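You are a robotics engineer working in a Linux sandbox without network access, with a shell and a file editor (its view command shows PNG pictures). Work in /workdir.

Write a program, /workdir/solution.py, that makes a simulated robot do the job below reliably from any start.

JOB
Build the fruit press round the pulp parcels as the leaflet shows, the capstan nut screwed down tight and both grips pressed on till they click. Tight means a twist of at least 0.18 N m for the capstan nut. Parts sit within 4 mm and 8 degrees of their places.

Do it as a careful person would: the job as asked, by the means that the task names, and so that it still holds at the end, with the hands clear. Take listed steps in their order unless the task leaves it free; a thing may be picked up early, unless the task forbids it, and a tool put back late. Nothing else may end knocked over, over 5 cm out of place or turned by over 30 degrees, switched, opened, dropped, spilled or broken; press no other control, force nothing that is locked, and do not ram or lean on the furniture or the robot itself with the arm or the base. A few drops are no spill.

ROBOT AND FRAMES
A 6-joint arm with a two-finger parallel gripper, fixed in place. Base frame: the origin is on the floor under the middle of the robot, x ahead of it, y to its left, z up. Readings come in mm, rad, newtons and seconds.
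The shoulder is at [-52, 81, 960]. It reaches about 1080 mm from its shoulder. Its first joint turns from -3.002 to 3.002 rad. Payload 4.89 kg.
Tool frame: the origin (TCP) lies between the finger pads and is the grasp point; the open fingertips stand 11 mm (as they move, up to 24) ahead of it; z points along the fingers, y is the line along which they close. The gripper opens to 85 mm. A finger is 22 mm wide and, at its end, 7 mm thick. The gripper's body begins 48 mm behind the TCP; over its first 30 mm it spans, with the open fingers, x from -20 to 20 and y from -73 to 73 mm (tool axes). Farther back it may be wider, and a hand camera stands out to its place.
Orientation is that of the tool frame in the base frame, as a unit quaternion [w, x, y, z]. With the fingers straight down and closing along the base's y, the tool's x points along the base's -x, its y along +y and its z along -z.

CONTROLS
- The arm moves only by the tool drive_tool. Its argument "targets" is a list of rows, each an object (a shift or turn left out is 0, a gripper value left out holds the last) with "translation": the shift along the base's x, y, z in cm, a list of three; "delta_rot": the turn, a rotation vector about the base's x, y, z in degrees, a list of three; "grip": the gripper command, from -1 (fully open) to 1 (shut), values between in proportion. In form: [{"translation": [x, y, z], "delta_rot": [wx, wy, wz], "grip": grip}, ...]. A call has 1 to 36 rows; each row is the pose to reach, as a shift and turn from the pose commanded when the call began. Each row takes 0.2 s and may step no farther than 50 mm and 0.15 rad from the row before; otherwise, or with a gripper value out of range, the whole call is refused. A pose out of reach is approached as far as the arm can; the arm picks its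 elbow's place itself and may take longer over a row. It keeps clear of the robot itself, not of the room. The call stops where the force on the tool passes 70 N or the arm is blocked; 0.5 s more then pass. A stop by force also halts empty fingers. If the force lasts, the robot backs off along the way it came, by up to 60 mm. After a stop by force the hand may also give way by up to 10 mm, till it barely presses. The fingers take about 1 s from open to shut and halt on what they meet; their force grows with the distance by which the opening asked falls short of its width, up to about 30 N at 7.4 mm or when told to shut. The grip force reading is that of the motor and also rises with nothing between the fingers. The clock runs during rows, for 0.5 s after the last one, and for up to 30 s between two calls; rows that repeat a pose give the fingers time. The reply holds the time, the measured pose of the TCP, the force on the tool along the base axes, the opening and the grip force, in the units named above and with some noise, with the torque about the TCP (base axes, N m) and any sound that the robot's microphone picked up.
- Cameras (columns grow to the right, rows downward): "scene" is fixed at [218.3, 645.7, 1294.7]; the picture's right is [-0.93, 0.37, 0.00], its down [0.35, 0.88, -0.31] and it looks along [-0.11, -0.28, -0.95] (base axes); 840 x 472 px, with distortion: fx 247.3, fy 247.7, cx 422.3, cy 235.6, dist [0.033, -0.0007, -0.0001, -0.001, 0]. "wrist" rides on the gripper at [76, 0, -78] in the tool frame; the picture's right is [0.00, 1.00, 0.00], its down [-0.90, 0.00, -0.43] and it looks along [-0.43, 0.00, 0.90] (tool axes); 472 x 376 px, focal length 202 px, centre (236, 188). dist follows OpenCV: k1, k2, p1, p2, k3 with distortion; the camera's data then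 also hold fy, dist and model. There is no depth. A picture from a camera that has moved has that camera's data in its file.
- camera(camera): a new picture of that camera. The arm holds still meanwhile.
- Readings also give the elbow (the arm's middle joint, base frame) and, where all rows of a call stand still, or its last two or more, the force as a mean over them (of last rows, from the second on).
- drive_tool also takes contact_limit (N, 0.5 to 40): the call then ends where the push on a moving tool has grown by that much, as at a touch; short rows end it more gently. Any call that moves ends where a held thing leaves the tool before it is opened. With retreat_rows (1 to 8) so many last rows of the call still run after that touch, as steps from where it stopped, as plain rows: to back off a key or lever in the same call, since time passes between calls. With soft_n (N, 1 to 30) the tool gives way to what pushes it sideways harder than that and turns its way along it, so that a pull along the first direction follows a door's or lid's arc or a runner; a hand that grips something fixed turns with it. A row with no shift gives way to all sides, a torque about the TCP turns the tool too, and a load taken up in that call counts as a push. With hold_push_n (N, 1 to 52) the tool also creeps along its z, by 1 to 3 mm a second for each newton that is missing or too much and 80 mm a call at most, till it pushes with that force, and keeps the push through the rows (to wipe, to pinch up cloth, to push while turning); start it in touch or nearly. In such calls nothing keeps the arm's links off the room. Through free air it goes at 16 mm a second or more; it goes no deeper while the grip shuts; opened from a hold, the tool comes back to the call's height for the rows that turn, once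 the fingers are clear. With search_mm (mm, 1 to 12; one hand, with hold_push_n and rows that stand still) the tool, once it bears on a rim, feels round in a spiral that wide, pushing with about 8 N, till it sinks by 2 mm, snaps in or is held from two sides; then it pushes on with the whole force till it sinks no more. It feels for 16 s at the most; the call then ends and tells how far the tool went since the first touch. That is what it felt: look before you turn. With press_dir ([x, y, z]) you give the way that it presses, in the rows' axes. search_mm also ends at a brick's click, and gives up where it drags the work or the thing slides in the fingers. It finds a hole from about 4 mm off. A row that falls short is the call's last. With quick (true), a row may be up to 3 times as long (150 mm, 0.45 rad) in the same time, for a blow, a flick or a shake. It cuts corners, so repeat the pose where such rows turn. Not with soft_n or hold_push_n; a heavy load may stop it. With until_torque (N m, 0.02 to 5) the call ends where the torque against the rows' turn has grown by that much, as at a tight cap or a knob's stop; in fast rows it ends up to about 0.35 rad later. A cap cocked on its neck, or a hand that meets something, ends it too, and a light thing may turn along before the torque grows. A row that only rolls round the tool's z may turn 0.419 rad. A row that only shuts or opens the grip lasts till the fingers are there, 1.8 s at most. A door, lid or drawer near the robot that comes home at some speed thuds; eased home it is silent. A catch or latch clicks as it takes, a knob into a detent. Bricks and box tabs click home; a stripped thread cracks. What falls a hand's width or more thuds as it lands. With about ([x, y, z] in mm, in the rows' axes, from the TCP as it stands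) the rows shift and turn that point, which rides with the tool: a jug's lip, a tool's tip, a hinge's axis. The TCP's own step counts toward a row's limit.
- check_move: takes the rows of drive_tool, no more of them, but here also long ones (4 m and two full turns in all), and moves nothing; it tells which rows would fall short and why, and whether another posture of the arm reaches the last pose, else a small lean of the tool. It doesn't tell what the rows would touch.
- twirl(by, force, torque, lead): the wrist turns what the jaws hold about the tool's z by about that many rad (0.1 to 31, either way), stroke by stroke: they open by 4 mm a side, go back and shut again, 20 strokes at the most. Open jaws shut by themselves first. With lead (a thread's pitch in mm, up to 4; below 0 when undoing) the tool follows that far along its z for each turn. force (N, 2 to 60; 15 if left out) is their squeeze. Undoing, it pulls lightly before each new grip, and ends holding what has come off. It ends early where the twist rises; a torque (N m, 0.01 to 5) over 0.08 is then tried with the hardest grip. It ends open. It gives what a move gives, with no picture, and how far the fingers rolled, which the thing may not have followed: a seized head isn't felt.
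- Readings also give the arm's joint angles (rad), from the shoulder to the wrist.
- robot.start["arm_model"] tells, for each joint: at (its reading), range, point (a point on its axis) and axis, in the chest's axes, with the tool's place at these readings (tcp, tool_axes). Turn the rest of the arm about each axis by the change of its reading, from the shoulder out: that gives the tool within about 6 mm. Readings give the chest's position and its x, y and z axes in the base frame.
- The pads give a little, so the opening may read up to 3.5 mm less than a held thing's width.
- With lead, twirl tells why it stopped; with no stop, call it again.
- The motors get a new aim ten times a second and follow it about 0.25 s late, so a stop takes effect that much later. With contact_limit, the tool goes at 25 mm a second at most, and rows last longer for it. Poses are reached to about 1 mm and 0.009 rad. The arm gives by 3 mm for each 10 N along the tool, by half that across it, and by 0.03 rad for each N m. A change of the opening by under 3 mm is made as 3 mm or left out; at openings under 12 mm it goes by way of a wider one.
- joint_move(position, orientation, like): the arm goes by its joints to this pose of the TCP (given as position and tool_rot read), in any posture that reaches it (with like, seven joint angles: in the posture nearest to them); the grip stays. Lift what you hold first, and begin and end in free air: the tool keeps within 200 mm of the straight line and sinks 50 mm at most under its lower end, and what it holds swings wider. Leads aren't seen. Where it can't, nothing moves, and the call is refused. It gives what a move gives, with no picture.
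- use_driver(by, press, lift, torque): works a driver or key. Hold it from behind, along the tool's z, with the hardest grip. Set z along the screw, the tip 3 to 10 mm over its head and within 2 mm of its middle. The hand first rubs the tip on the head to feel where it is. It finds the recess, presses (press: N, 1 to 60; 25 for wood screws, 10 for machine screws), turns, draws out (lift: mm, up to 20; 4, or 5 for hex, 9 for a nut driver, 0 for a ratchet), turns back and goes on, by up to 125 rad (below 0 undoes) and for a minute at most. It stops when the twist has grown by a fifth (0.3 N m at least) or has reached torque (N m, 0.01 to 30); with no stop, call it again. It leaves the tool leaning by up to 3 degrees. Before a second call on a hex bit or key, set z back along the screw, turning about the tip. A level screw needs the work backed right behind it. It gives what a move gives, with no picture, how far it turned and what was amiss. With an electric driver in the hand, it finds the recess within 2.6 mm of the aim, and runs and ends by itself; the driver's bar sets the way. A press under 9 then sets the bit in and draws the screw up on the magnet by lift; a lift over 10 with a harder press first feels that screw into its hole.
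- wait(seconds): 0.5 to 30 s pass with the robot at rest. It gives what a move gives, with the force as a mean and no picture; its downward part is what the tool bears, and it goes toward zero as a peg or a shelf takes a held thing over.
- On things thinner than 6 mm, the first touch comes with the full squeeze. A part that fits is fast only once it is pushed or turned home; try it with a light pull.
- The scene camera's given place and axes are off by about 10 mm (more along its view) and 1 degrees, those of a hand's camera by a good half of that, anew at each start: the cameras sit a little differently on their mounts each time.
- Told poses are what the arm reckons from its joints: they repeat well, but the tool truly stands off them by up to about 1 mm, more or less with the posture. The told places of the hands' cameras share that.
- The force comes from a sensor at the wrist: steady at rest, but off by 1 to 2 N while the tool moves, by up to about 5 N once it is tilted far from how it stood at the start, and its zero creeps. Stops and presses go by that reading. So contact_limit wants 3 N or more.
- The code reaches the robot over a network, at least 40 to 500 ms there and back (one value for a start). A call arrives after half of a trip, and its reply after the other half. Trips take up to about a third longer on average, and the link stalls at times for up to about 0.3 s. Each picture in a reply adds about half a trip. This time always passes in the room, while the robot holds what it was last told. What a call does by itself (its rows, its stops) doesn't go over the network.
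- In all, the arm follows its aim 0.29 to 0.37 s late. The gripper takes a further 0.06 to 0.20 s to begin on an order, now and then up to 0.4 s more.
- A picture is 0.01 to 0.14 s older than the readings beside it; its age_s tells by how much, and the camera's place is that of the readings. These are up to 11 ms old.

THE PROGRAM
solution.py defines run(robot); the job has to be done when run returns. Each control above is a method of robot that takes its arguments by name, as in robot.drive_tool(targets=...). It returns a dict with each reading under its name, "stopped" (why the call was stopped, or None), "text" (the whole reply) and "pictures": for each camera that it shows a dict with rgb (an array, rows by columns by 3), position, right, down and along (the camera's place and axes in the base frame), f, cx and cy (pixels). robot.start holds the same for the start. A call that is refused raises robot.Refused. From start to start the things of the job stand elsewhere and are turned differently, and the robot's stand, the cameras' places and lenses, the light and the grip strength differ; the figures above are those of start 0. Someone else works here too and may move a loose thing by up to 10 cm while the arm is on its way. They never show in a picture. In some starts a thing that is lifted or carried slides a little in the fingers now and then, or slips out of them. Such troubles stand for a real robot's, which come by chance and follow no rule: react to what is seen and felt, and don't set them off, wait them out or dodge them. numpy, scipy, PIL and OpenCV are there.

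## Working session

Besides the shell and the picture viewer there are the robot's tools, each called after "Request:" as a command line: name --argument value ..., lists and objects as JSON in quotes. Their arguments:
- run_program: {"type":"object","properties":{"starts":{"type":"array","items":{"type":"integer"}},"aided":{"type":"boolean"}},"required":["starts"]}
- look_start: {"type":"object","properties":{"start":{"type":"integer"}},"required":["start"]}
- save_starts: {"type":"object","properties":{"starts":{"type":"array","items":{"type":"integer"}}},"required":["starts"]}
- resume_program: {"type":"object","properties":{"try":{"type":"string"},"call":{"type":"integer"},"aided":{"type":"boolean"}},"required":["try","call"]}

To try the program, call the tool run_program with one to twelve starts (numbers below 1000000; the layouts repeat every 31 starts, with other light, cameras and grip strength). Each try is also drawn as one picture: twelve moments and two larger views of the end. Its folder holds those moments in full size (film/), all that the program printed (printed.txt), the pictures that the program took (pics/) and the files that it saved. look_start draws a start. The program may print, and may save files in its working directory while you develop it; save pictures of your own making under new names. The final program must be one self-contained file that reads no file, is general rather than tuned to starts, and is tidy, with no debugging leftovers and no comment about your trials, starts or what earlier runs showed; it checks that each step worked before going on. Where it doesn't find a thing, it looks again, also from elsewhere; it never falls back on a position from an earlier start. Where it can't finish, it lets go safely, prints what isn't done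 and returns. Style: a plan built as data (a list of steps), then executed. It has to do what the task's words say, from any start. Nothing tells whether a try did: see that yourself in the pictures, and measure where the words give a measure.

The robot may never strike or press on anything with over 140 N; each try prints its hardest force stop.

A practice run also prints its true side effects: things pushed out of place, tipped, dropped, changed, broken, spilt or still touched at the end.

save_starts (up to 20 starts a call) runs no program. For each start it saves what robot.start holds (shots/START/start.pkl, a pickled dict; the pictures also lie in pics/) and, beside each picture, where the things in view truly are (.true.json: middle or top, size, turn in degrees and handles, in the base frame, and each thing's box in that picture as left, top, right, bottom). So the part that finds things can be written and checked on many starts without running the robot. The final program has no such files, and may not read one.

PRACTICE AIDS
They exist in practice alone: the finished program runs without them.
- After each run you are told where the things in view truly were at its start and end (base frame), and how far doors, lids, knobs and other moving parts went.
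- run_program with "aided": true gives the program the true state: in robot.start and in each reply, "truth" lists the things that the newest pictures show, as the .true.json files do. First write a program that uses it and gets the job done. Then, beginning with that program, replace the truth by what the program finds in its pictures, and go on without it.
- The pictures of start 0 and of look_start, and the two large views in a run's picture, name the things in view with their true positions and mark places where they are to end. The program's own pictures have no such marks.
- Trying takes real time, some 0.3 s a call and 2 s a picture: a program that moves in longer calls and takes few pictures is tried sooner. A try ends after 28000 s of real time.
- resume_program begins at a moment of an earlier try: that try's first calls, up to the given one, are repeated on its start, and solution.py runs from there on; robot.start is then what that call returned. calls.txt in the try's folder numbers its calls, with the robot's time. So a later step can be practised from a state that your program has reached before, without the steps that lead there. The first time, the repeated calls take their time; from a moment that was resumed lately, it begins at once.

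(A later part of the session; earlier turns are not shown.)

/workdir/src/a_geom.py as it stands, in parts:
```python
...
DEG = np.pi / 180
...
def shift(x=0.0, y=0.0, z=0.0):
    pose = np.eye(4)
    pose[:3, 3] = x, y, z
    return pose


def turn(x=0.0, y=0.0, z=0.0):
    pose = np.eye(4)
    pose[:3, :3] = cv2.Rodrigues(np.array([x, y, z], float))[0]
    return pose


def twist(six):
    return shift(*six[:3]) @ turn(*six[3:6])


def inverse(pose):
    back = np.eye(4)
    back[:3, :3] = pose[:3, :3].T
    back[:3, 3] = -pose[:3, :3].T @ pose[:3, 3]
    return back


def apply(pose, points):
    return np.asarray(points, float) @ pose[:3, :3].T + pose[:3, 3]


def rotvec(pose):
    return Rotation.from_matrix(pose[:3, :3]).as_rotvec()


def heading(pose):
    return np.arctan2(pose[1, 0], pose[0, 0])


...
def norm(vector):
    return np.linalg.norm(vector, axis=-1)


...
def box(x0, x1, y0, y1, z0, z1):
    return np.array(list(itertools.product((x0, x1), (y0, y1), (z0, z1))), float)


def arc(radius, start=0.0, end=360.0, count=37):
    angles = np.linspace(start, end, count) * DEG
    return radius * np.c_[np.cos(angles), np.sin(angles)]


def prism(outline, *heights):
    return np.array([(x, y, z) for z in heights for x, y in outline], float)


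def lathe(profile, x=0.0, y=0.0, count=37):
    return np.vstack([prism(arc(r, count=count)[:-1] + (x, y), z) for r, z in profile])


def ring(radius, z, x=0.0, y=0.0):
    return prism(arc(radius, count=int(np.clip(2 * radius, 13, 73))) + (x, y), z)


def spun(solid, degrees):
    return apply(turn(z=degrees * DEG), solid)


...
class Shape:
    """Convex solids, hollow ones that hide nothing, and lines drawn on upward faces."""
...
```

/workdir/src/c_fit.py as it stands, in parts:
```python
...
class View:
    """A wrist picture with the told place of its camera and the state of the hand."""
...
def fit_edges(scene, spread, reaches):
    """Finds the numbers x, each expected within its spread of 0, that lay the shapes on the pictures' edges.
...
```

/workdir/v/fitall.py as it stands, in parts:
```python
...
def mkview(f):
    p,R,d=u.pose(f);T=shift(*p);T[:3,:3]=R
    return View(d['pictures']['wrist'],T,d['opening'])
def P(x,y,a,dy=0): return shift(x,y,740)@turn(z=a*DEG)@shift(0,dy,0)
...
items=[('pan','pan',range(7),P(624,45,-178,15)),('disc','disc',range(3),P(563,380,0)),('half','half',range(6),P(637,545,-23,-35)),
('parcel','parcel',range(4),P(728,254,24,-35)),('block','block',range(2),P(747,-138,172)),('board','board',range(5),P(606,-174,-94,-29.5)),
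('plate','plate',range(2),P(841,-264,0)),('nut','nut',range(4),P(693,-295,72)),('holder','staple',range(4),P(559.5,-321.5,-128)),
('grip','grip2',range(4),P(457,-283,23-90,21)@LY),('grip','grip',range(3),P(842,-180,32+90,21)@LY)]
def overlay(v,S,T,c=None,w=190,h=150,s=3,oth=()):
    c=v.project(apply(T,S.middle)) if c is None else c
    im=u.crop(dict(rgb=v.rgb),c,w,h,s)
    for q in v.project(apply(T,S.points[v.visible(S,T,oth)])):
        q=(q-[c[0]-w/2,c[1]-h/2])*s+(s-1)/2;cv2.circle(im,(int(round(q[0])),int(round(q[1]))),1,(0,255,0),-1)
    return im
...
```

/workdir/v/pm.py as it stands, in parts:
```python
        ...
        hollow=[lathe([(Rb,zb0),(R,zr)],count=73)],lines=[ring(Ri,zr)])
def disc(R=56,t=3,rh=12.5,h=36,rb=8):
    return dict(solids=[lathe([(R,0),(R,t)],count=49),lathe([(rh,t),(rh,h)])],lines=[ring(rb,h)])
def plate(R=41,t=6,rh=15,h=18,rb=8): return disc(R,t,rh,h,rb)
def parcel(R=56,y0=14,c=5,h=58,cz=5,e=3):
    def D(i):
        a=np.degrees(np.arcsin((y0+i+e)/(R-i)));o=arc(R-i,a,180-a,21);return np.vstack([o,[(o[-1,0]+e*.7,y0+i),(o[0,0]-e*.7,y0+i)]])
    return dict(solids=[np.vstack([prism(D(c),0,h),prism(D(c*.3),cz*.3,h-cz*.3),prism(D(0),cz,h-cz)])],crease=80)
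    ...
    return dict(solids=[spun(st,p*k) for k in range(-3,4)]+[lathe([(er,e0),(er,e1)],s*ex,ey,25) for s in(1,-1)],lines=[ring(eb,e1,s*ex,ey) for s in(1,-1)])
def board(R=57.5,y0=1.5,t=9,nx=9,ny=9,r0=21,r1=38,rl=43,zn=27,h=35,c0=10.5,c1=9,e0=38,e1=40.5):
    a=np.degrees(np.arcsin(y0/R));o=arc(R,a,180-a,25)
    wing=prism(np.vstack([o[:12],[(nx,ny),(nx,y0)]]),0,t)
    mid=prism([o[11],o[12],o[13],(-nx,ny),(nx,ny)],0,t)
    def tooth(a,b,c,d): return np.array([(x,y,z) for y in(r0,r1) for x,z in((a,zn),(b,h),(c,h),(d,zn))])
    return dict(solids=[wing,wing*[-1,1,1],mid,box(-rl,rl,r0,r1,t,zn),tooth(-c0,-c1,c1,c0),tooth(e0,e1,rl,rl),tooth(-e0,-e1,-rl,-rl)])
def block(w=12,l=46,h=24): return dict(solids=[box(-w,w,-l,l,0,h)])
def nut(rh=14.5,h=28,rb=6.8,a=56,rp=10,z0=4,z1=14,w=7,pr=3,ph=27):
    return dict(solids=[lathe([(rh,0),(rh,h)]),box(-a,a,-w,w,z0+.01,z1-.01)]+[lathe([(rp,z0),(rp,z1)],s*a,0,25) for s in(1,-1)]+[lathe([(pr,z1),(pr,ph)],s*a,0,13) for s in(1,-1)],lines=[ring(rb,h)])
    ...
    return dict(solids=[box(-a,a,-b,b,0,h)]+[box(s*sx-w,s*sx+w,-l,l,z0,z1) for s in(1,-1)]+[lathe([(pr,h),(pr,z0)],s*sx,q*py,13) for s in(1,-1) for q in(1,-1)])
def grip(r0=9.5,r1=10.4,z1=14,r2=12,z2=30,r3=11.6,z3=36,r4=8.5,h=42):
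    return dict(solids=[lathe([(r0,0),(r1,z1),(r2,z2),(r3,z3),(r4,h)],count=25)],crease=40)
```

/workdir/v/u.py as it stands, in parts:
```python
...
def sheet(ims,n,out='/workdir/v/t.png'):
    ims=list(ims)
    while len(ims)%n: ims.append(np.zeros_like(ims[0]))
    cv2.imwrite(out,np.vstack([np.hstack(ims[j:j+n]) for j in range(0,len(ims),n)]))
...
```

View /workdir/v/t.png

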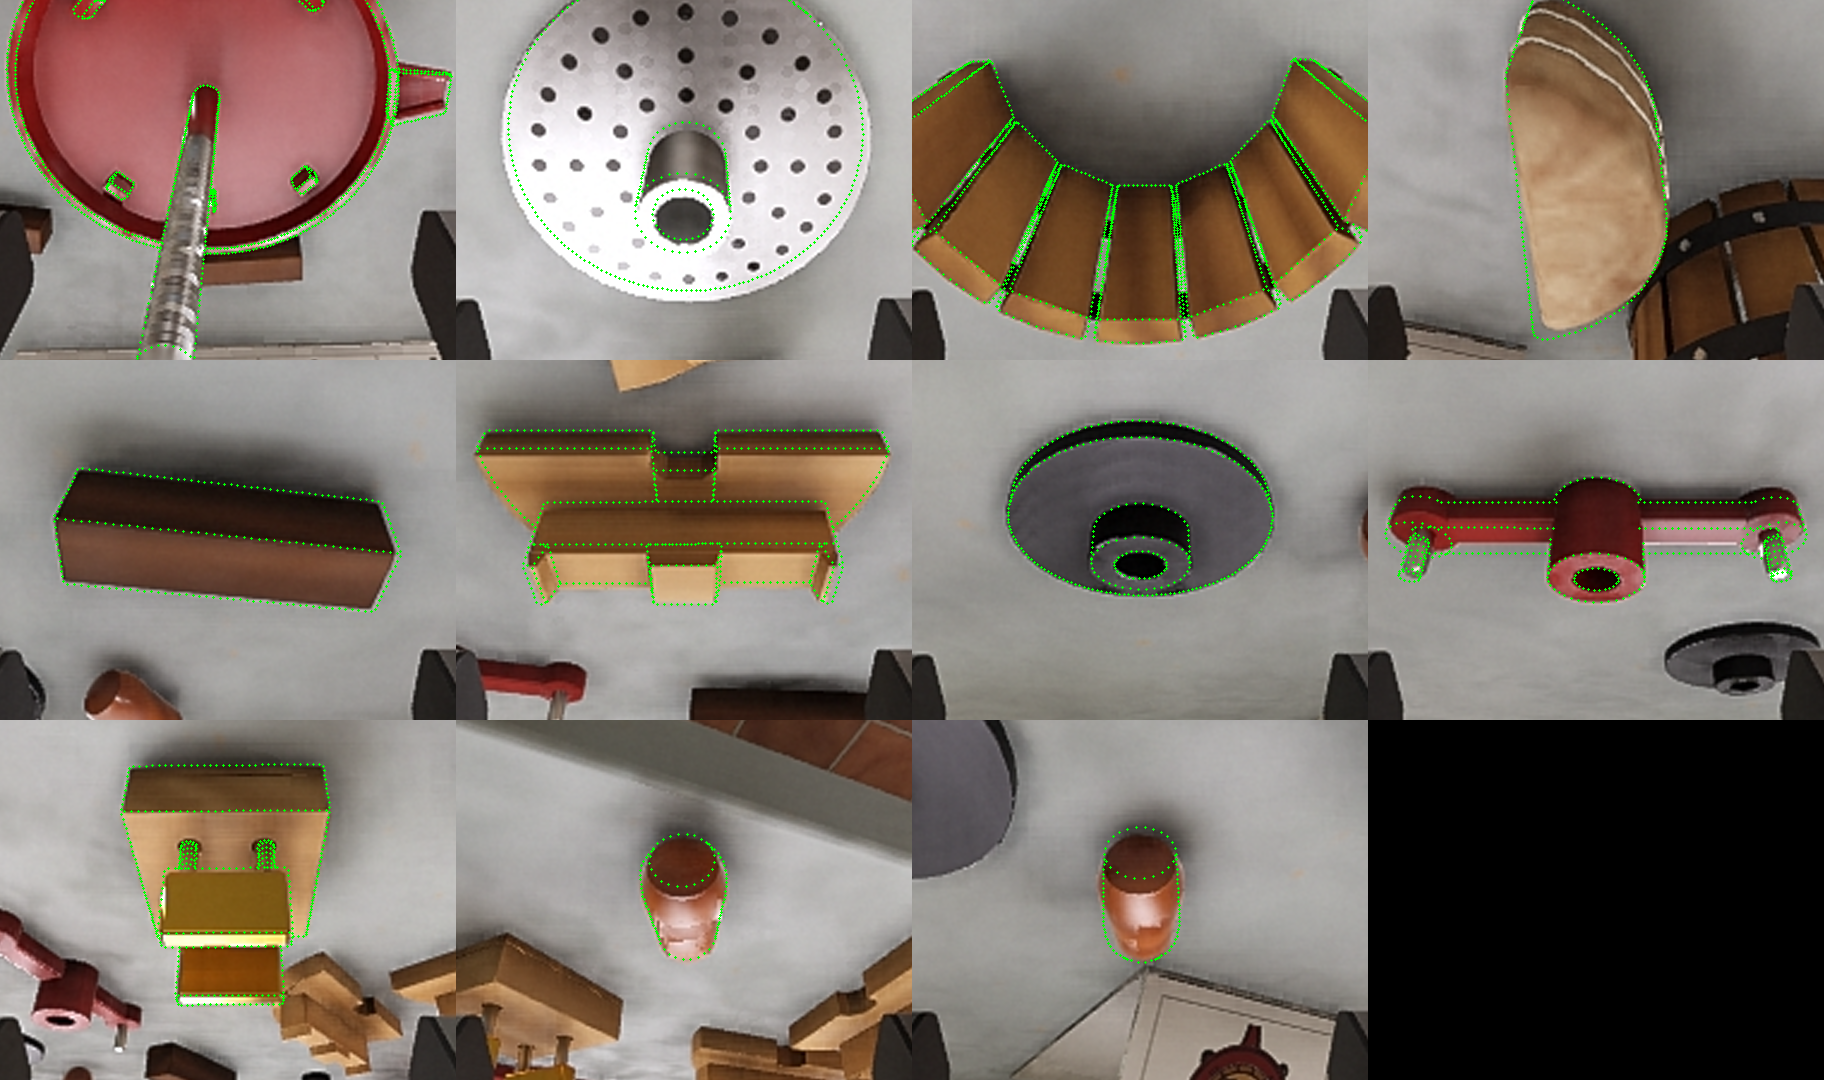

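```bash
cd /workdir/v; sed -i 's/32+90,21/32-90,21/' fitall.py; sed -i 's/def disc(R=56/def disc(R=58.5/; s/z0=4,z1=14,w=7/z0=0.3,z1=11,w=7/; s/def parcel(R=56,y0=14/def parcel(R=55.5,y0=14.5/; s/def board(R=57.5,y0=1.5,t=9/def board(R=57.5,y0=1.5,t=11/;s/r0=21,r1=38/r0=22,r1=38/;s/def grip(r0=9.5,r1=10.4/def grip(r0=9,r1=10/' pm.py; python3 fitall.py >/dev/null; cat > fitshape.py <<'E'
from fitall import *
import copy
m=np.load('m9.npy');poses=pickle.load(open('poses9.pkl','rb'))
par={k:{n:p.default for n,p in inspect.signature(getattr(pm,k)).parameters.items()} for k,*_ in items}
fixed={'half':['Rh','h0','h1','g0','g1','h'],'nut':['z0','h'],'parcel':['y0','h'],'pan':['zt'],'block':['h','w','l'],'board':['h','y0'],'disc':['h'],'plate':['h'],'grip':['h','z1','z2','z3'],'holder':['h','z1']}
V={nm:[mkview(f'../d9/{nm}{k}.pkl') for k in ks] for _,nm,ks,_ in items}
def corners(d): return np.vstack(list(d['solids'])+list(d.get('hollow',[]))+list(d.get('lines',[])))
for it,reaches in enumerate([[4,3],[3,2],[2,1.5],[1.5,1.2],[1.2]]):
    S={};D={};names=[];off={}
    for k in par:
        S[k]=Shape(**getattr(pm,k)(**par[k]));D[k]=[];off[k]=len(names)
        for n in par[k]:
            if n in fixed.get(k,[]): continue
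            c=(corners(getattr(pm,k)(**{**par[k],n:par[k][n]+.01}))-S[k].corners)*100
            D[k].append(c[S[k].ends[:,0]]*(1-S[k].share)+c[S[k].ends[:,1]]*S[k].share);names.append((k,n))
        D[k]=np.array(D[k])
    N=len(names)
    def sc(x):
        out=[];M=twist(m+x[N:N+6]);sh={}
        for k in par:
            sh[k]=copy.copy(S[k])
            if len(D[k]): sh[k].points=S[k].points+np.tensordot(x[off[k]:off[k]+len(D[k])],D[k],1)
        for i,(k,nm,_,_) in enumerate(items):
            T=poses[nm];y=x[N+6+4*i:][:4];Q=shift(*T[:3,3]+y[:3])@turn(z=y[3])@shift(*-T[:3,3])@T
            out+=[(v,v.told@M,sh[k],Q,()) for v in V[nm]]
        return out
    hid=Shape.hides
    Shape.hides=lambda s,e,p,sw: hid(s,e,p,min(sw,-.6) if sw<0 else sw)
    x,ag,n=fit_edges(sc,[.6]*N+[2,2,2,.01,.01,.01]+[2,2,.5,.05]*len(items),reaches[:1])
    Shape.hides=hid
    r=sc(x);j=0
    for k,nm,ks,_ in items: poses[nm]=r[j][3];j+=len(ks)
    m=m+x[N:N+6]
    for (k,n),d in zip(names,x): par[k][n]+=d
    print(it,round(ag,3),m.round(4))
for k in par: print(k,{n:round(float(v),1) for n,v in par[k].items()})
for k,T in poses.items(): print(k,T[:3,3].round(1),round(heading(T)/DEG,1))
pickle.dump((m,poses,par),open('fit9.pkl','wb'))
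E
sed -i 's/\[\[4,3\],\[3,2\],\[2,1.5\],\[1.5,1.2\],\[1.2\]\]/[[4],[4],[3],[3],[2],[2],[2],[1.5],[1.5],[1.5],[1.2],[1.2]]/' fitshape.py; time python3 fitshape.py
```

```text
0 0.664 [ 5.1645e+00 -1.3366e+00  7.8445e+00  5.0000e-03  3.1000e-03  3.6000e-03]
1 0.683 [ 5.2463e+00 -1.3746e+00  7.6411e+00  4.8000e-03  2.8000e-03  3.8000e-03]
2 0.721 [ 5.2737e+00 -1.3870e+00  7.5116e+00  4.8000e-03  2.6000e-03  3.6000e-03]
3 0.724 [ 5.2873e+00 -1.3965e+00  7.4109e+00  4.8000e-03  2.6000e-03  3.7000e-03]Traceback (most recent call last):
  File "/workdir/v/fitshape.py", line 14, in <module>
    c=(corners(getattr(pm,k)(**{**par[k],n:par[k][n]+.01}))-S[k].corners)*100
       ~~~~~~~~~~~~~~~~~~~~~~~~~~~~~~~~~~~~~~~~~~~~~~~~~~~~^~~~~~~~~~~~~
ValueError: operands could not be broadcast together with shapes (239,3) (238,3) 

real	0m4.669s
user	0m5.257s
sys	0m0.283s
```

```bash
cd /workdir/v; echo "
def ring(radius, z, x=0.0, y=0.0): return prism(arc(radius, count=73 if radius>30 else 19) + (x, y), z)" >> pm.py; python3 fitshape.py | tail -24; cat > show.py <<'E'
from fitall import *
m,poses,par=pickle.load(open('fit9.pkl','rb'));ims=[]
for k,nm,i,s in [('pan','pan',5,2.4),('half','half',3,2.4),('parcel','parcel',2,2.4),('board','board',2,2.4),('board','board',0,2.4),('nut','nut',1,2.4),('holder','staple',2,4),('grip','grip2',2,6)]:
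    v=mkview(f'../d9/{nm}{i}.pkl');v.camera=v.told@twist(m)
    ims.append(overlay(v,Shape(**getattr(pm,k)(**par[k])),poses[nm],c=np.array([236,180 if k!='half' else 160]),w=456/s+.01,h=360/s+.01,s=s))
u.sheet(ims,4)
E
python3 show.py
```

```text
9 0.77 [ 5.3115e+00 -1.3970e+00  7.1845e+00  4.9000e-03  2.6000e-03  3.6000e-03]
10 0.777 [ 5.3128e+00 -1.3906e+00  7.1596e+00  4.9000e-03  2.6000e-03  3.6000e-03]
11 0.778 [ 5.3133e+00 -1.3839e+00  7.1397e+00  4.9000e-03  2.6000e-03  3.6000e-03]
pan {'R': 98.5, 'Ri': 94.3, 'zr': 66.4, 'zf': 55.2, 'rs': 6.9, 'zs': 207.3, 'rt': 4.5, 'zt': 212.0, 'l0': 70.8, 'l1': 79.3, 'l2': 74.3, 'lw': 7.0, 'zl': 63.5, 'b0': 61.2, 'b1': 72.4, 'zb': 64.1, 'bw': 1.3, 's1': 127.1, 'sw0': 16.7, 'sw1': 11.1, 'zs1': 55.5, 'Rb': 94.0, 'zb0': 52.1}
disc {'R': 58.7, 't': 3.6, 'rh': 12.4, 'h': 36.0, 'rb': 7.8}
half {'Ri': 60.3, 'Ro': 69.1, 'h': 85.0, 'w': 10.8, 'p': 25.1, 'ex': 83.7, 'ey': 11.4, 'er': 8.5, 'e0': 56.5, 'e1': 79.7, 'eb': 4.0, 'Rh': 69.5, 'h0': 60.0, 'h1': 72.0, 'g0': 12.0, 'g1': 24.0}
parcel {'R': 55.5, 'y0': 14.5, 'c': 3.7, 'h': 58.0, 'cz': 6.1, 'e': 5.1}
block {'w': 12.0, 'l': 46.0, 'h': 24.0}
board {'R': 58.0, 'y0': 1.5, 't': 11.5, 'nx': 9.9, 'ny': 10.0, 'r0': 21.3, 'r1': 37.6, 'rl': 42.3, 'zn': 29.2, 'h': 35.0, 'c0': 9.1, 'c1': 8.8, 'e0': 38.6, 'e1': 39.7}
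plate {'R': 42.1, 't': 5.8, 'rh': 15.9, 'h': 18.0, 'rb': 7.9}
nut {'rh': 14.8, 'h': 28.0, 'rb': 7.5, 'a': 55.7, 'rp': 10.9, 'z0': 0.3, 'z1': 10.4, 'w': 6.9, 'pr': 3.6, 'ph': 25.1}
holder {'a': 35.1, 'b': 30.1, 'h': 20.0, 'sx': 20.0, 'w': 3.6, 'l': 17.7, 'z0': 33.3, 'z1': 54.0, 'py': 11.8, 'pr': 3.8}
grip {'r0': 8.9, 'r1': 10.0, 'z1': 14.0, 'r2': 11.7, 'z2': 30.0, 'r3': 11.1, 'z3': 36.0, 'r4': 9.6, 'h': 42.0}
pan [623.3  30.3 740.7] -178.3
disc [561.5 379.5 740.3] -3.5
half [622.8 512.2 740. ] -22.6
parcel [741.5 221.2 739.3] 23.5
block [ 746.1 -138.1  739.5] 172.1
board [ 575.9 -171.7  740.1] -94.2
plate [ 839.7 -264.3  740. ] -0.3
nut [ 692.2 -294.8  740. ] 71.6
staple [ 558.5 -321.4  739.7] -127.9
grip2 [ 476.4 -274.1  750.3] -66.7
grip [ 860.2 -168.6  750. ] -58.3
```

View /workdir/v/t.png

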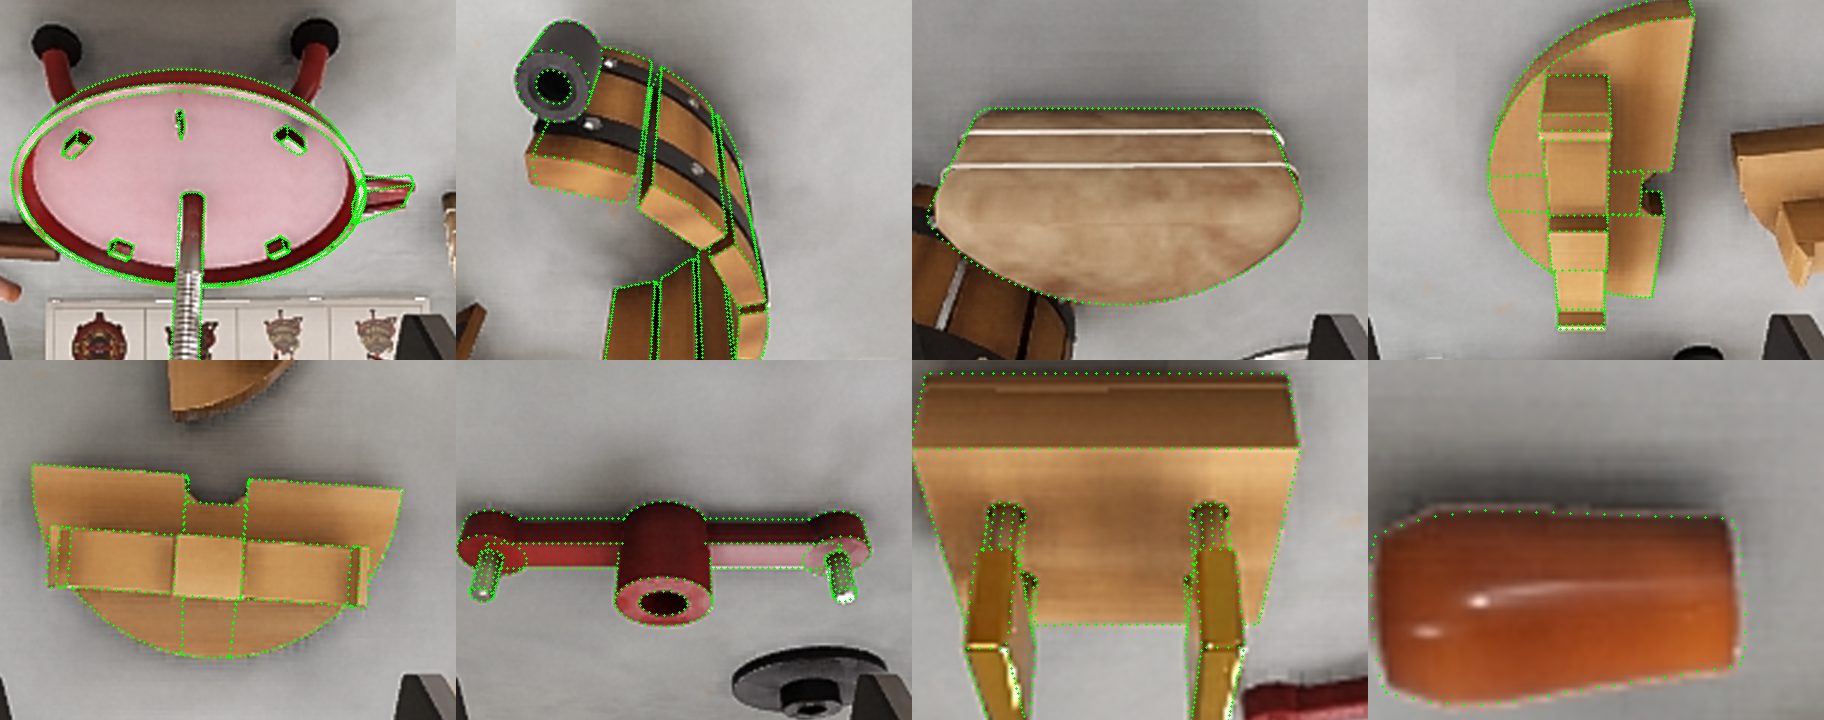

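```bash
cd /workdir
cat > src/b_parts.py <<'E'


# ---------------------------------------------------------------- the parts, each in its own frame

FLOOR, SPINDLE_TOP = 56.0, 212.0
EYE_X, EYE_Y, EYE_TOP = 83.5, 11.5, 80.0
PIN_X, ARM_TOP, PIN_TOP = 55.5, 10.2, 25.0
PRONG = 29.0


def pan_shape():
    lug = [(x, y, z) for y in (-7, 7) for x, z in ((70.8, FLOOR), (79.2, FLOOR), (79.2, 64.2), (74.2, 64.2))]
    rib = [(x, y, z) for x in (61.2, 72.3) for y, z in ((-1.3, FLOOR), (1.3, FLOOR), (0, 64.7))]
    spout = [(side * x, -y, z) for side in (1, -1)
             for x, y, z in ((16.7, 97, 65), (13.7, 97, 54), (11.1, 127, 56.2), (9.1, 127, 48))]
    spindle = lathe([(6.9, FLOOR), (6.9, 208), (4.5, SPINDLE_TOP)], count=25)
    return Shape([spindle, np.array(spout)] + [spun(lug, 45 + 90 * k) for k in range(4)] + [spun(rib, 0), spun(rib, 180)],
                 hollow=[lathe([(94, 52.8), (98.4, 67.1)], count=73)], lines=[ring(94.3, 67.1)])


def washer_shape(radius, thickness, hub, height):
    return Shape([lathe([(radius, 0), (radius, thickness)], count=49), lathe([(hub, thickness), (hub, height)])],
                 lines=[ring(7.8, height)], step=1.5)


def parcel_shape():
    def outline(inset):
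        start = np.arcsin((19.6 + inset) / (55.5 - inset)) / DEG
        bow = arc(55.5 - inset, start, 180 - start, 21)
        return np.vstack([bow, [(bow[-1, 0] + 3.6, 14.5 + inset), (bow[0, 0] - 3.6, 14.5 + inset)]]) - (0, 35)
    layers = ((3.7, 0), (1.1, 1.8), (0, 6.1))
    return Shape([np.vstack([prism(outline(inset), z, 58 - z) for inset, z in layers])], crease=80)


def half_shape():
    stave = prism(np.vstack([arc(68.9, 79.2, 100.8, 5), arc(60.2, 100.8, 79.2, 2)]), 0, 85)
    eyes = [lathe([(8.4, 56.5), (8.4, EYE_TOP)], x, EYE_Y, 25) for x in (EYE_X, -EYE_X)]
    return Shape([spun(stave, 25.1 * k) - (0, 40, 0) for k in range(-3, 4)] + [eye - (0, 40, 0) for eye in eyes],
                 lines=[ring(4, EYE_TOP, x, EYE_Y - 40) for x in (EYE_X, -EYE_X)])


def board_shape():
    def tooth(*section):
        return np.array([(x, y, z) for y in (-8.1, 8.1) for x, z in section], float)
    outer = tooth((38.6, 29.2), (39.7, 35), (42.3, 35), (42.3, 29.2))
    return Shape([prism(arc(58, 1.5, 178.5, 25) - (0, 29.5), 0, 11.5), box(-42.3, 42.3, -8.1, 8.1, 11.5, 29.2),
                  tooth((-9.1, 29.2), (-8.8, 35), (8.8, 35), (9.1, 29.2)), outer, outer * (-1, 1, 1)])


def nut_shape():
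    ends = [lathe([(radius, low), (radius, high)], x, 0, 21) for x in (PIN_X, -PIN_X)
            for radius, low, high in ((10.8, 0, ARM_TOP), (3.2, ARM_TOP, PIN_TOP))]
    return Shape([lathe([(14.7, 0), (14.7, 28)]), box(-PIN_X, PIN_X, -6.9, 6.9, 0.1, ARM_TOP - 0.1)] + ends,
                 lines=[ring(7.5, 28)], step=1.5)


def staple_shape():
    prongs = [lathe([(1.8, 0), (2.9, 2.5), (2.9, PRONG)], x, 0, 17) for x in (EYE_Y, -EYE_Y)]
    return Shape([box(-17.7, 17.7, -3.6, 3.6, PRONG, 50)] + prongs, step=1.0)


SHAPES = {
    "pan": pan_shape(),
    "disc": washer_shape(58.5, 3.5, 12.4, 36),
    "parcel": parcel_shape(),
    "half": half_shape(),
    "staple": staple_shape(),
    "holder": Shape([box(-30, 30, -35, 35, 0, 20)]),
    "board": board_shape(),
    "block": Shape([box(-46, 46, -12, 12, 0, 24)]),
    "plate": washer_shape(42, 5.9, 15.9, 18),
    "nut": nut_shape(),
    "grip": Shape([lathe([(8.9, 0), (10, 14), (11.7, 30), (11.2, 36), (9.4, 42)], count=25)], crease=40, step=1.0),
}
E
cat > src/e_arm.py <<'E'


# ---------------------------------------------------------------- the arm

SHOULDER = np.array([60.0, 0.0, 960.0])
UPPER_ARM, FOREARM, WRIST_SIDE, WRIST_LINK, TOOL_LENGTH = 425.0, 392.0, 134.0, 100.0, 242.0
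ROLL_LIMIT = 2.92
FINGERS_DOWN = turn(y=np.pi)


class Trouble(Exception):
    """A step did not go as it should."""


def wrist_axes(position, pointing):
    """The wrist's centre, the axis of the lifting joints and the wrist's middle link, for a TCP and finger direction."""
    centre = position - TOOL_LENGTH * pointing
    x, y, _ = centre - SHOULDER
    swivel = np.arctan2(y, x) - np.arcsin(min(1.0, WRIST_SIDE / np.hypot(x, y)))
    side = np.array([-np.sin(swivel), np.cos(swivel), 0.0])
    link = np.cross(pointing, side)
    return centre, side, link / norm(link)


class Posture:
    """How the arm stands, elbow up, with the tool at a pose."""

    def __init__(self, tool):
        centre, side, link = wrist_axes(tool[:3, 3], tool[:3, 2])
        wrist = centre - WRIST_LINK * link - WRIST_SIDE * side
        span = norm(wrist - SHOULDER)
        self.roll = np.arctan2(np.cross(-link, tool[:3, 0]) @ tool[:3, 2], -link @ tool[:3, 0])
        self.slack = UPPER_ARM + FOREARM - span
        self.possible = self.slack > 2.5 and span > 260 and abs(self.roll) < ROLL_LIMIT and abs(tool[:3, 2] @ side) < 0.86
        out = (wrist - SHOULDER) / span
        ahead = (span ** 2 + UPPER_ARM ** 2 - FOREARM ** 2) / (2 * span)
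        elbow = SHOULDER + ahead * out + np.sqrt(max(0.0, UPPER_ARM ** 2 - ahead ** 2)) * np.cross(out, side)
        corner = wrist + WRIST_SIDE * side
        self.links = [(elbow, wrist, 50), (wrist - 20 * side, corner, 45), (corner - 20 * link, centre, 45),
                      (elbow, elbow + 160 * side, 65)]


def bearing(point):
    return np.arctan2(point[1] - SHOULDER[1], point[0] - SHOULDER[0])


def distance_out(point):
    return norm(np.asarray(point)[:2] - SHOULDER[:2])


def polar(angle, radius, z):
    return np.array([SHOULDER[0] + radius * np.cos(angle), radius * np.sin(angle), z])


def hand_pose(point, yaw, tilt=0.0):
    """The tool at a point, its camera on the side away from yaw, its fingers tilted towards yaw."""
    return shift(*point) @ turn(z=yaw) @ turn(y=-tilt) @ FINGERS_DOWN


def raised(pose, by):
    return shift(z=by) @ pose


def within_reach(pose):
    """The pose, drawn in towards the robot as far as it has to be."""
    for _ in range(80):
        if Posture(pose).slack > 2.5:
            break
        pose = shift(*(SHOULDER - polar(bearing(pose[:3, 3]), 4.0, SHOULDER[2]))) @ pose
    return pose


def path(start, end, step=45.0):
    """Poses from start to end that swing round the robot and keep the last joint within its range."""
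    ends = [np.array([bearing(pose[:3, 3]), distance_out(pose[:3, 3]), pose[2, 3], *pose[:3, 2], Posture(pose).roll])
            for pose in (start, end)]

    def at(share):
        blend = ends[0] + share * (ends[1] - ends[0])
        pose = shift(*polar(*blend[:3]))
        pointing = blend[3:6] / norm(blend[3:6])
        link = wrist_axes(pose[:3, 3], pointing)[2]
        pose[:3, :3] = np.c_[-link, np.cross(link, pointing), pointing]
        return pose @ turn(z=blend[6])

    probes = [at(share) for share in np.linspace(0, 1, 9)]
    rows = 8 * max(max(norm(a[:3, 3] - b[:3, 3]) / step, norm(rotvec(inverse(a) @ b)) / 0.125)
                   for a, b in zip(probes, probes[1:]))
    count = max(1, int(np.ceil(rows)))
    return [at((i + 1) / count) for i in range(count)]


class Arm:
    """The robot's controls in terms of poses, with the latest readings."""

    def __init__(self, robot):
        self.robot = robot
        self.mount_error = np.eye(4)
        self.read(robot.start)
        self.mounts = [inverse(self.tool) @ View(robot.start["pictures"]["wrist"], self.tool, self.opening).told]

    def read(self, reply):
        w, x, y, z = reply["tool_rot"]
        self.tool = shift(*reply["position"])
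        self.tool[:3, :3] = Rotation.from_quat([x, y, z, w]).as_matrix()
        self.opening, self.force = reply["opening"], np.array(reply["wrist_force"], float)
        self.stopped, self.text = reply["stopped"], reply["text"]
        return reply

    @property
    def mount(self):
        """The camera's told pose in the tool frame, averaged to get rid of the readings' rounding."""
        return self.mounts[0] @ twist(np.mean([[*change[:3, 3], *rotvec(change)] for change in
                                               inverse(self.mounts[0]) @ np.array(self.mounts)], 0))

    def look(self):
        view = View(self.robot.camera(camera="wrist")["pictures"]["wrist"], self.tool, self.opening)
        if len(self.mounts) < 20:
            self.mounts.append(inverse(self.tool) @ view.told)
        self.tool = view.tool = view.told @ inverse(self.mount)
        view.camera = view.told @ self.mount_error
        return view

    def follow(self, poses, opening=None, **options):
        """Drives through the poses; tells whether it got to the last one."""
        origin = self.tool
        for first in range(0, len(poses), 36):
            batch = poses[first:first + 36]
            rows = [{"translation": ((pose[:3, 3] - origin[:3, 3]) / 10).tolist(),
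                     "delta_rot": (rotvec(pose @ inverse(origin)) / DEG).tolist()} for pose in batch]
            if opening is not None:
                rows[0]["grip"] = float(np.clip(1 - opening / 42.5, -1, 1))
            self.read(self.robot.drive_tool(targets=rows, **options))
            if self.stopped:
                return False
            origin = batch[-1]
        return True

    def move(self, *targets, opening=None, step=45.0):
        """Goes through free air to each target in turn."""
        poses = [self.tool]
        for target in targets:
            poses += path(poses[-1], target, step)
        if not self.follow(poses[1:], opening):
            raise Trouble("the arm was stopped: " + self.stopped)

    def feel(self, target, limit, step=10.0):
        """Goes slowly to the target; tells whether something pushed back with the limit's force on the way."""
        return not self.follow(path(self.tool, target, step), contact_limit=limit)

    def set_opening(self, opening):
        self.follow([self.tool], opening)

    def rest(self):
        self.read(self.robot.wait(seconds=0.5))

    def aimed_at(self, point, yaw, elevation, distance):
        """The tool pose from which the camera looks at the point, towards yaw and down by the elevation."""
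        camera = shift(*point) @ turn(z=yaw) @ turn(y=elevation + np.pi / 2) @ turn(z=np.pi / 2) @ shift(z=-distance)
        return camera @ inverse(self.mount)
E
cat > src/x2.py <<'E'

import pickle
def run(robot):
    a = Arm(robot); out = {'truth': robot.start['truth'], 'views': []}
    def shot(tag):
        v = a.look(); out['views'].append((tag, dict(rgb=v.rgb, f=v.focal, cx=236., cy=188., position=v.told[:3,3], right=v.told[:3,0], down=v.told[:3,1], along=v.told[:3,2]), v.tool, v.opening))
    pan = [t for t in robot.start['truth'] if 'pan' in t['name']][0]
    c = apply(shift(*pan['centre']) @ turn(z=pan['yaw'] * DEG), [0, 15, -20]); b0 = bearing(a.tool[:3, 3]); b = bearing(c)
    a.move(hand_pose(polar(b0, 520, 1150), b0, 10 * DEG)); shot('first')
    for yaw, el in ((0, 45), (-80, 62), (-160, 75), (0, 88), (140, 72), (70, 58)):
        a.move(within_reach(a.aimed_at(c, b + yaw * DEG, el * DEG, 290 if el < 50 else 260))); shot('pan')
    for k, (r, tilt, offs) in enumerate(((640, -8, (40, 20, 0, -20, -40)), (860, -2, (-40, -20, 0, 20, 40)))):
        for o in offs:
            try: a.move(within_reach(hand_pose(polar(b + o * DEG, r, 1030), b + o * DEG, tilt * DEG)))
            except Trouble as e: print(r, o, e)
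            shot('survey')
    pickle.dump(out, open('survey.pkl', 'wb'))
    if abs(pan['centre'][0] - 763) < 1:
      for y in (0, 1.5, -1):
        T = hand_pose(c + [0, 0, 200], b + y, .5)
        a.move(raised(T, 30))
        for dz in (0, 0, 0, -10, -10, -20, -20):
            a.move(raised(T, dz)); a.look(); E = a.tool @ inverse(raised(T, dz))
            print(dz, (a.tool - raised(T, dz))[:3, 3].round(1), (rotvec(E) * 1000).round(0))
E
cat > build.sh <<'E'
#!/bin/bash
cd /workdir; cat src/[a-h]_*.py "$@" > solution.py
E
chmod +x build.sh; ./build.sh src/x2.py; python3 - <<'E'
exec(open('/workdir/solution.py').read())
import pickle
class R: start=pickle.load(open('/workdir/shots/1/start.pkl','rb'))
a=Arm(R);P=Posture(a.tool);print(P.roll,P.links[0],R.start['joint angles'])
print(a.aimed_at([700,0,800],0,64.5*DEG,200).round(2)); print(np.abs(path(a.tool,hand_pose([500,300,900],2,.5))[-1]-hand_pose([500,300,900],2,.5)).max())
for i in range(4):
    print([t['centre'] for t in pickle.load(open(f'/workdir/d9/half2{i}.pkl','rb'))['truth'] if 'half' in t['name']], pickle.load(open(f'/workdir/d9/half2{i}.pkl','rb'))['position'])
E
head -12 runs/008_start9/calls.txt
```

```text
-0.38302478232109755 (array([  52.57740879,    2.99074238, 1384.92465285]), array([ 412.4666344 , -142.01737266, 1329.1       ]), 50) [-0.382, -0.019, 0.0, 1.733, 1.714, 1.571, -0.382]
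[[-1.0000e+00 -0.0000e+00 -0.0000e+00  6.9123e+02]
 [-0.0000e+00  1.0000e+00 -0.0000e+00  5.7000e-01]
 [ 0.0000e+00 -0.0000e+00 -1.0000e+00  9.0046e+02]
 [ 0.0000e+00  0.0000e+00  0.0000e+00  1.0000e+00]]
5.684341886080802e-14
[[637.0, 545.0, 782.0], [769.0, 345.0, 783.0]] [762.9, 386.9, 868.7]
[[637.0, 545.0, 782.0], [783.0, 330.0, 782.0]] [727.6, 386.5, 862.3]
[[637.0, 545.0, 782.0], [783.0, 330.0, 782.0]] [728.6, 412.8, 866.7]
[[637.0, 545.0, 782.0], [783.0, 330.0, 782.0]] [660.7, 387.3, 871.5]
1 0.9 s drive_tool
2 4.5 s drive_tool
3 6.0 s drive_tool
4 6.1 s camera
5 7.2 s drive_tool
6 11.0 s drive_tool
7 12.1 s drive_tool
8 12.2 s camera
9 13.3 s drive_tool
10 18.0 s drive_tool
11 19.7 s drive_tool
12 20.8 s drive_tool
```

Request:
run_program --starts '[1,3,4,11]' --aided true

```text
start 1: the program ran to its end; ended at 82 s after 79 calls; force stops 0; side effects: none; picture: runs/011_start1/film.png
truly, at the start (base frame, mm): fruit press pan middle [763.0, 103.0, 846.0], turned -96.0 degrees; drain disc middle [618.0, 305.0, 758.0], turned -95.0 degrees; pulp parcel middle [752.0, 285.0, 769.0], turned -102.0 degrees; basket half middle [557.0, 485.0, 782.0], turned -100.0 degrees; locking staple middle [555.0, -313.0, 769.0], turned -94.0 degrees; pressing board middle [551.0, -74.0, 757.0], turned -100.0 degrees; pressing block middle [654.0, -319.0, 752.0], turned 9.0 degrees; pulp parcel middle [861.0, 372.0, 769.0], turned -63.0 degrees; basket half middle [744.0, 602.0, 782.0], turned -57.0 degrees; locking staple middle [553.0, -352.0, 769.0], turned -94.0 degrees; pressing board middle [675.0, -143.0, 757.0], turned 100.0 degrees; pressing block middle [775.0, -92.0, 752.0], turned 157.0 degrees; pressure plate middle [876.0,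 -249.0, 749.0], turned 13.0 degrees; capstan nut middle [811.0, -396.0, 754.0], turned -154.0 degrees; wooden grip middle [615.0, -468.0, 752.0], turned 85.0 degrees; wooden grip middle [542.0, 145.0, 752.0], turned 114.0 degrees
truly, at the end (base frame, mm): fruit press pan middle [763.0, 103.0, 846.0], turned -96.0 degrees; drain disc middle [618.0, 305.0, 758.0], turned -95.0 degrees; pulp parcel middle [752.0, 285.0, 769.0], turned -102.0 degrees; basket half middle [557.0, 485.0, 782.0], turned -100.0 degrees; locking staple middle [555.0, -313.0, 769.0], turned -94.0 degrees; pressing board middle [551.0, -74.0, 757.0], turned -100.0 degrees; pressing block middle [654.0, -319.0, 752.0], turned 9.0 degrees; pulp parcel middle [861.0, 372.0, 769.0], turned -63.0 degrees; basket half middle [744.0, 602.0, 782.0], turned -57.0 degrees; locking staple middle [553.0, -352.0, 769.0], turned -94.0 degrees; pressing board middle [675.0, -143.0, 757.0], turned 100.0 degrees; pressing block middle [775.0, -92.0, 752.0], turned 157.0 degrees; pressure plate middle [876.0, -249.0, 749.0], turned 13.0 degrees; capstan nut middle [811.0, -396.0, 754.0], turned -154.0 degrees; wooden grip middle [615.0, -468.0, 752.0], turned 85.0 degrees; wooden grip middle [542.0, 145.0, 752.0], turned 114.0 degrees
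0 [-0.9 -1.2  0.8] [ 2.  0. -4.]
0 [ 0.2  0.8 -0.5] [-3. -7.  5.]
0 [ 0.1 -0.3  0.3] [ 2. -0. -4.]
-10 [-0.2 -0.3 -0.3] [1. 2. 5.]
-10 [-0.  -0.3 -0.3] [ 2.  3. -4.]
-20 [0.5 0.5 1. ] [ 1.  2. -4.]
-20 [-0.2 -0.4 -0. ] [-3. -5.  5.]
0 [-1.9 -0.   0.3] [ 2. -4. -0.]
0 [ 0.8 -0.4 -0.2] [-1.  7. -1.]
0 [0.2 0.4 0.5] [ 2. -5. -1.]
-10 [-0.1  0.3 -0.3] [-5. -1. -1.]
-10 [-0.5 -0.6 -0.5] [ 6.  2. -1.]
-20 [0.  0.3 1. ] [-6. -1. -1.]
-20 [ 0.   0.  -0.1] [ 6.  1. -1.]
0 [-0.3 -0.7 -0.5] [ 3. -3.  3.]
0 [ 0.4  0.5 -0.7] [-5.  2.  3.]
0 [-0.1 -0.6  0.7] [ 3. -3. -5.]
-10 [-0.6  1.   0.2] [-5.  1.  4.]
-10 [ 0.5 -0.3  0. ] [ 5.  4. -6.]
-20 [0.  0.1 0.4] [ 1. -4.  3.]
-20 [-0.   0.1 -0.8] [ 1. -4.  3.]

start 3: the program ran to its end; ended at 48 s after 34 calls; force stops 0; side effects: none; picture: runs/011_start3/film.png
truly, at the start (base frame, mm): fruit press pan middle [672.0, -460.0, 846.0], turned -135.0 degrees; drain disc middle [696.0, -205.0, 758.0], turned -159.0 degrees; pulp parcel middle [866.0, -347.0, 769.0], turned -8.0 degrees; basket half middle [856.0, -96.0, 782.0], turned 68.0 degrees; locking staple middle [295.0, -637.0, 769.0], turned -150.0 degrees; pressing board middle [476.0, -559.0, 757.0], turned -142.0 degrees; pressing block middle [543.0, -349.0, 752.0], turned -5.0 degrees; pulp parcel middle [1078.0, -340.0, 769.0], turned 133.0 degrees; basket half middle [976.0, -181.0, 782.0], turned -140.0 degrees; locking staple middle [260.0, -657.0, 769.0], turned -150.0 degrees; pressing board middle [405.0, -495.0, 757.0], turned 54.0 degrees; pressing block middle [756.0, -622.0, 752.0], turned 150.0 degrees; pressure plate middle [568.0, -605.0, 749.0], turned 38.0 degrees; capstan nut middle [409.0, -706.0, 754.0], turned 23.0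 degrees; wooden grip middle [324.0, -563.0, 752.0], turned -122.0 degrees; wooden grip middle [291.0, -742.0, 752.0], turned 88.0 degrees
truly, at the end (base frame, mm): fruit press pan middle [672.0, -460.0, 846.0], turned -135.0 degrees; drain disc middle [696.0, -205.0, 758.0], turned -159.0 degrees; pulp parcel middle [866.0, -347.0, 769.0], turned -8.0 degrees; basket half middle [856.0, -96.0, 782.0], turned 68.0 degrees; locking staple middle [295.0, -637.0, 769.0], turned -150.0 degrees; pressing board middle [476.0, -559.0, 757.0], turned -142.0 degrees; pressing block middle [543.0, -349.0, 752.0], turned -5.0 degrees; pulp parcel middle [1078.0, -340.0, 769.0], turned 133.0 degrees; basket half middle [976.0, -181.0, 782.0], turned -140.0 degrees; locking staple middle [260.0, -657.0, 769.0], turned -150.0 degrees; pressing board middle [405.0, -495.0, 757.0], turned 54.0 degrees; pressing block middle [756.0, -622.0, 752.0], turned 150.0 degrees; pressure plate middle [568.0, -605.0, 749.0], turned 38.0 degrees; capstan nut middle [409.0, -706.0, 754.0], turned 23.0 degrees; wooden grip middle [324.0, -563.0, 752.0], turned -122.0 degrees; wooden grip middle [291.0, -742.0, 752.0], turned 88.0 degrees

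start 4: the program ran to its end; ended at 49 s after 34 calls; force stops 0; side effects: none; picture: runs/011_start4/film.png
truly, at the start (base frame, mm): fruit press pan middle [563.0, 409.0, 846.0], turned -42.0 degrees; drain disc middle [349.0, 455.0, 758.0], turned 45.0 degrees; pulp parcel middle [416.0, 551.0, 769.0], turned -38.0 degrees; basket half middle [176.0, 664.0, 782.0], turned 152.0 degrees; locking staple middle [722.0, 63.0, 769.0], turned -46.0 degrees; pressing board middle [620.0, 189.0, 757.0], turned -50.0 degrees; pressing block middle [899.0, 172.0, 752.0], turned -22.0 degrees; pulp parcel middle [489.0, 666.0, 769.0], turned -155.0 degrees; basket half middle [369.0, 776.0, 782.0], turned -179.0 degrees; locking staple middle [750.0, 34.0, 769.0], turned -46.0 degrees; pressing board middle [702.0, 232.0, 757.0], turned -45.0 degrees; pressing block middle [774.0, 309.0, 752.0], turned -24.0 degrees; pressure plate middle [955.0, 295.0, 749.0], turned -32.0 degrees; capstan nut middle [803.0, 199.0, 754.0], turned -129.0 degrees; wooden grip middle [584.0, 117.0, 752.0], turned -74.0 degrees; wooden grip middle [489.0, 239.0, 752.0], turned -147.0 degrees
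truly, at the end (base frame, mm): fruit press pan middle [563.0, 409.0, 846.0], turned -42.0 degrees; drain disc middle [349.0, 455.0, 758.0], turned 45.0 degrees; pulp parcel middle [416.0, 551.0, 769.0], turned -38.0 degrees; basket half middle [176.0, 664.0, 782.0], turned 152.0 degrees; locking staple middle [722.0, 63.0, 769.0], turned -46.0 degrees; pressing board middle [620.0, 189.0, 757.0], turned -50.0 degrees; pressing block middle [899.0, 172.0, 752.0], turned -22.0 degrees; pulp parcel middle [489.0, 666.0, 769.0], turned -155.0 degrees; basket half middle [369.0, 776.0, 782.0], turned -179.0 degrees; locking staple middle [750.0, 34.0, 769.0], turned -46.0 degrees; pressing board middle [702.0, 232.0, 757.0], turned -45.0 degrees; pressing block middle [774.0, 309.0, 752.0], turned -24.0 degrees; pressure plate middle [955.0, 295.0, 749.0], turned -32.0 degrees; capstan nut middle [803.0, 199.0, 754.0], turned -129.0 degrees; wooden grip middle [584.0, 117.0, 752.0], turned -74.0 degrees; wooden grip middle [489.0, 239.0, 752.0], turned -147.0 degrees

start 11: the program ran to its end; ended at 64 s after 34 calls; force stops 0; side effects: none; picture: runs/011_start11/film.png
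truly, at the start (base frame, mm): fruit press pan middle [850.0, 100.0, 846.0], turned -90.0 degrees; drain disc middle [745.0, 280.0, 758.0], turned 172.0 degrees; pulp parcel middle [856.0, 303.0, 769.0], turned -97.0 degrees; basket half middle [733.0, 489.0, 782.0], turned -77.0 degrees; locking staple middle [703.0, -198.0, 769.0], turned -117.0 degrees; pressing board middle [700.0, -86.0, 757.0], turned 85.0 degrees; pressing block middle [675.0, 20.0, 752.0], turned -106.0 degrees; pulp parcel middle [945.0, 315.0, 769.0], turned 84.0 degrees; basket half middle [1007.0, 520.0, 782.0], turned 27.0 degrees; locking staple middle [685.0, -234.0, 769.0], turned -117.0 degrees; pressing board middle [873.0, -116.0, 757.0], turned -102.0 degrees; pressing block middle [840.0, -268.0, 752.0], turned -23.0 degrees; pressure plate middle [992.0, -160.0, 749.0], turned 66.0 degrees; capstan nut middle [748.0, -388.0, 754.0], turned 179.0 degrees; wooden grip middle [674.0, -326.0, 752.0], turned -66.0 degrees; wooden grip middle [814.0, -473.0, 752.0], turned -130.0 degrees
truly, at the end (base frame, mm): fruit press pan middle [850.0, 100.0, 846.0], turned -90.0 degrees; drain disc middle [745.0, 280.0, 758.0], turned 172.0 degrees; pulp parcel middle [856.0, 303.0, 769.0], turned -97.0 degrees; basket half middle [733.0, 489.0, 782.0], turned -77.0 degrees; locking staple middle [703.0, -198.0, 769.0], turned -117.0 degrees; pressing board middle [700.0, -86.0, 757.0], turned 85.0 degrees; pulp parcel middle [945.0, 315.0, 769.0], turned 84.0 degrees; basket half middle [1007.0, 520.0, 782.0], turned 27.0 degrees; locking staple middle [685.0, -234.0, 769.0], turned -117.0 degrees; pressing board middle [873.0, -116.0, 757.0], turned -102.0 degrees; pressing block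 middle [840.0, -268.0, 752.0], turned -23.0 degrees; pressure plate middle [992.0, -160.0, 749.0], turned 66.0 degrees; capstan nut middle [748.0, -388.0, 754.0], turned 179.0 degrees; wooden grip middle [674.0, -326.0, 752.0], turned -66.0 degrees; wooden grip middle [814.0, -473.0, 752.0], turned -130.0 degrees
```

```bash
cd /workdir
cat > src/x3.py <<'E'

def run(robot):
    a = Arm(robot)
    T = hand_pose([700,-100,950], 1.0, .5)
    aim = [a.tool]
    def go(Q, n=1, **kw):
        a.tool = aim[0]; a.follow(path(aim[0], Q) + [Q]*(n-1), **kw); aim[0] = Q
    def show(tag):
        print(tag, (a.tool - aim[0])[:3, 3].round(1), (rotvec(a.tool @ inverse(aim[0])) * 1000).round(0), a.force)
    go(T); show('go')
    for i in range(7): a.rest(); show('rest')
    for dz in (-10,-20,-30): go(raised(T,dz)); show('down')
    go(raised(T,-30),8); show('hold')
    for dz in (-40,-50): go(raised(T,dz),contact_limit=8); show('feel')
    for dx in (.5,1,1.5,1,.5): go(shift(dx,0,-50)@T); show('x%g'%dx)
    for dx in (2,4,2,0): go(shift(0,0,-50)@T@turn(z=dx/1000)); show('r%g'%dx)
E
./build.sh src/x3.py
```

```text
(no output)
```

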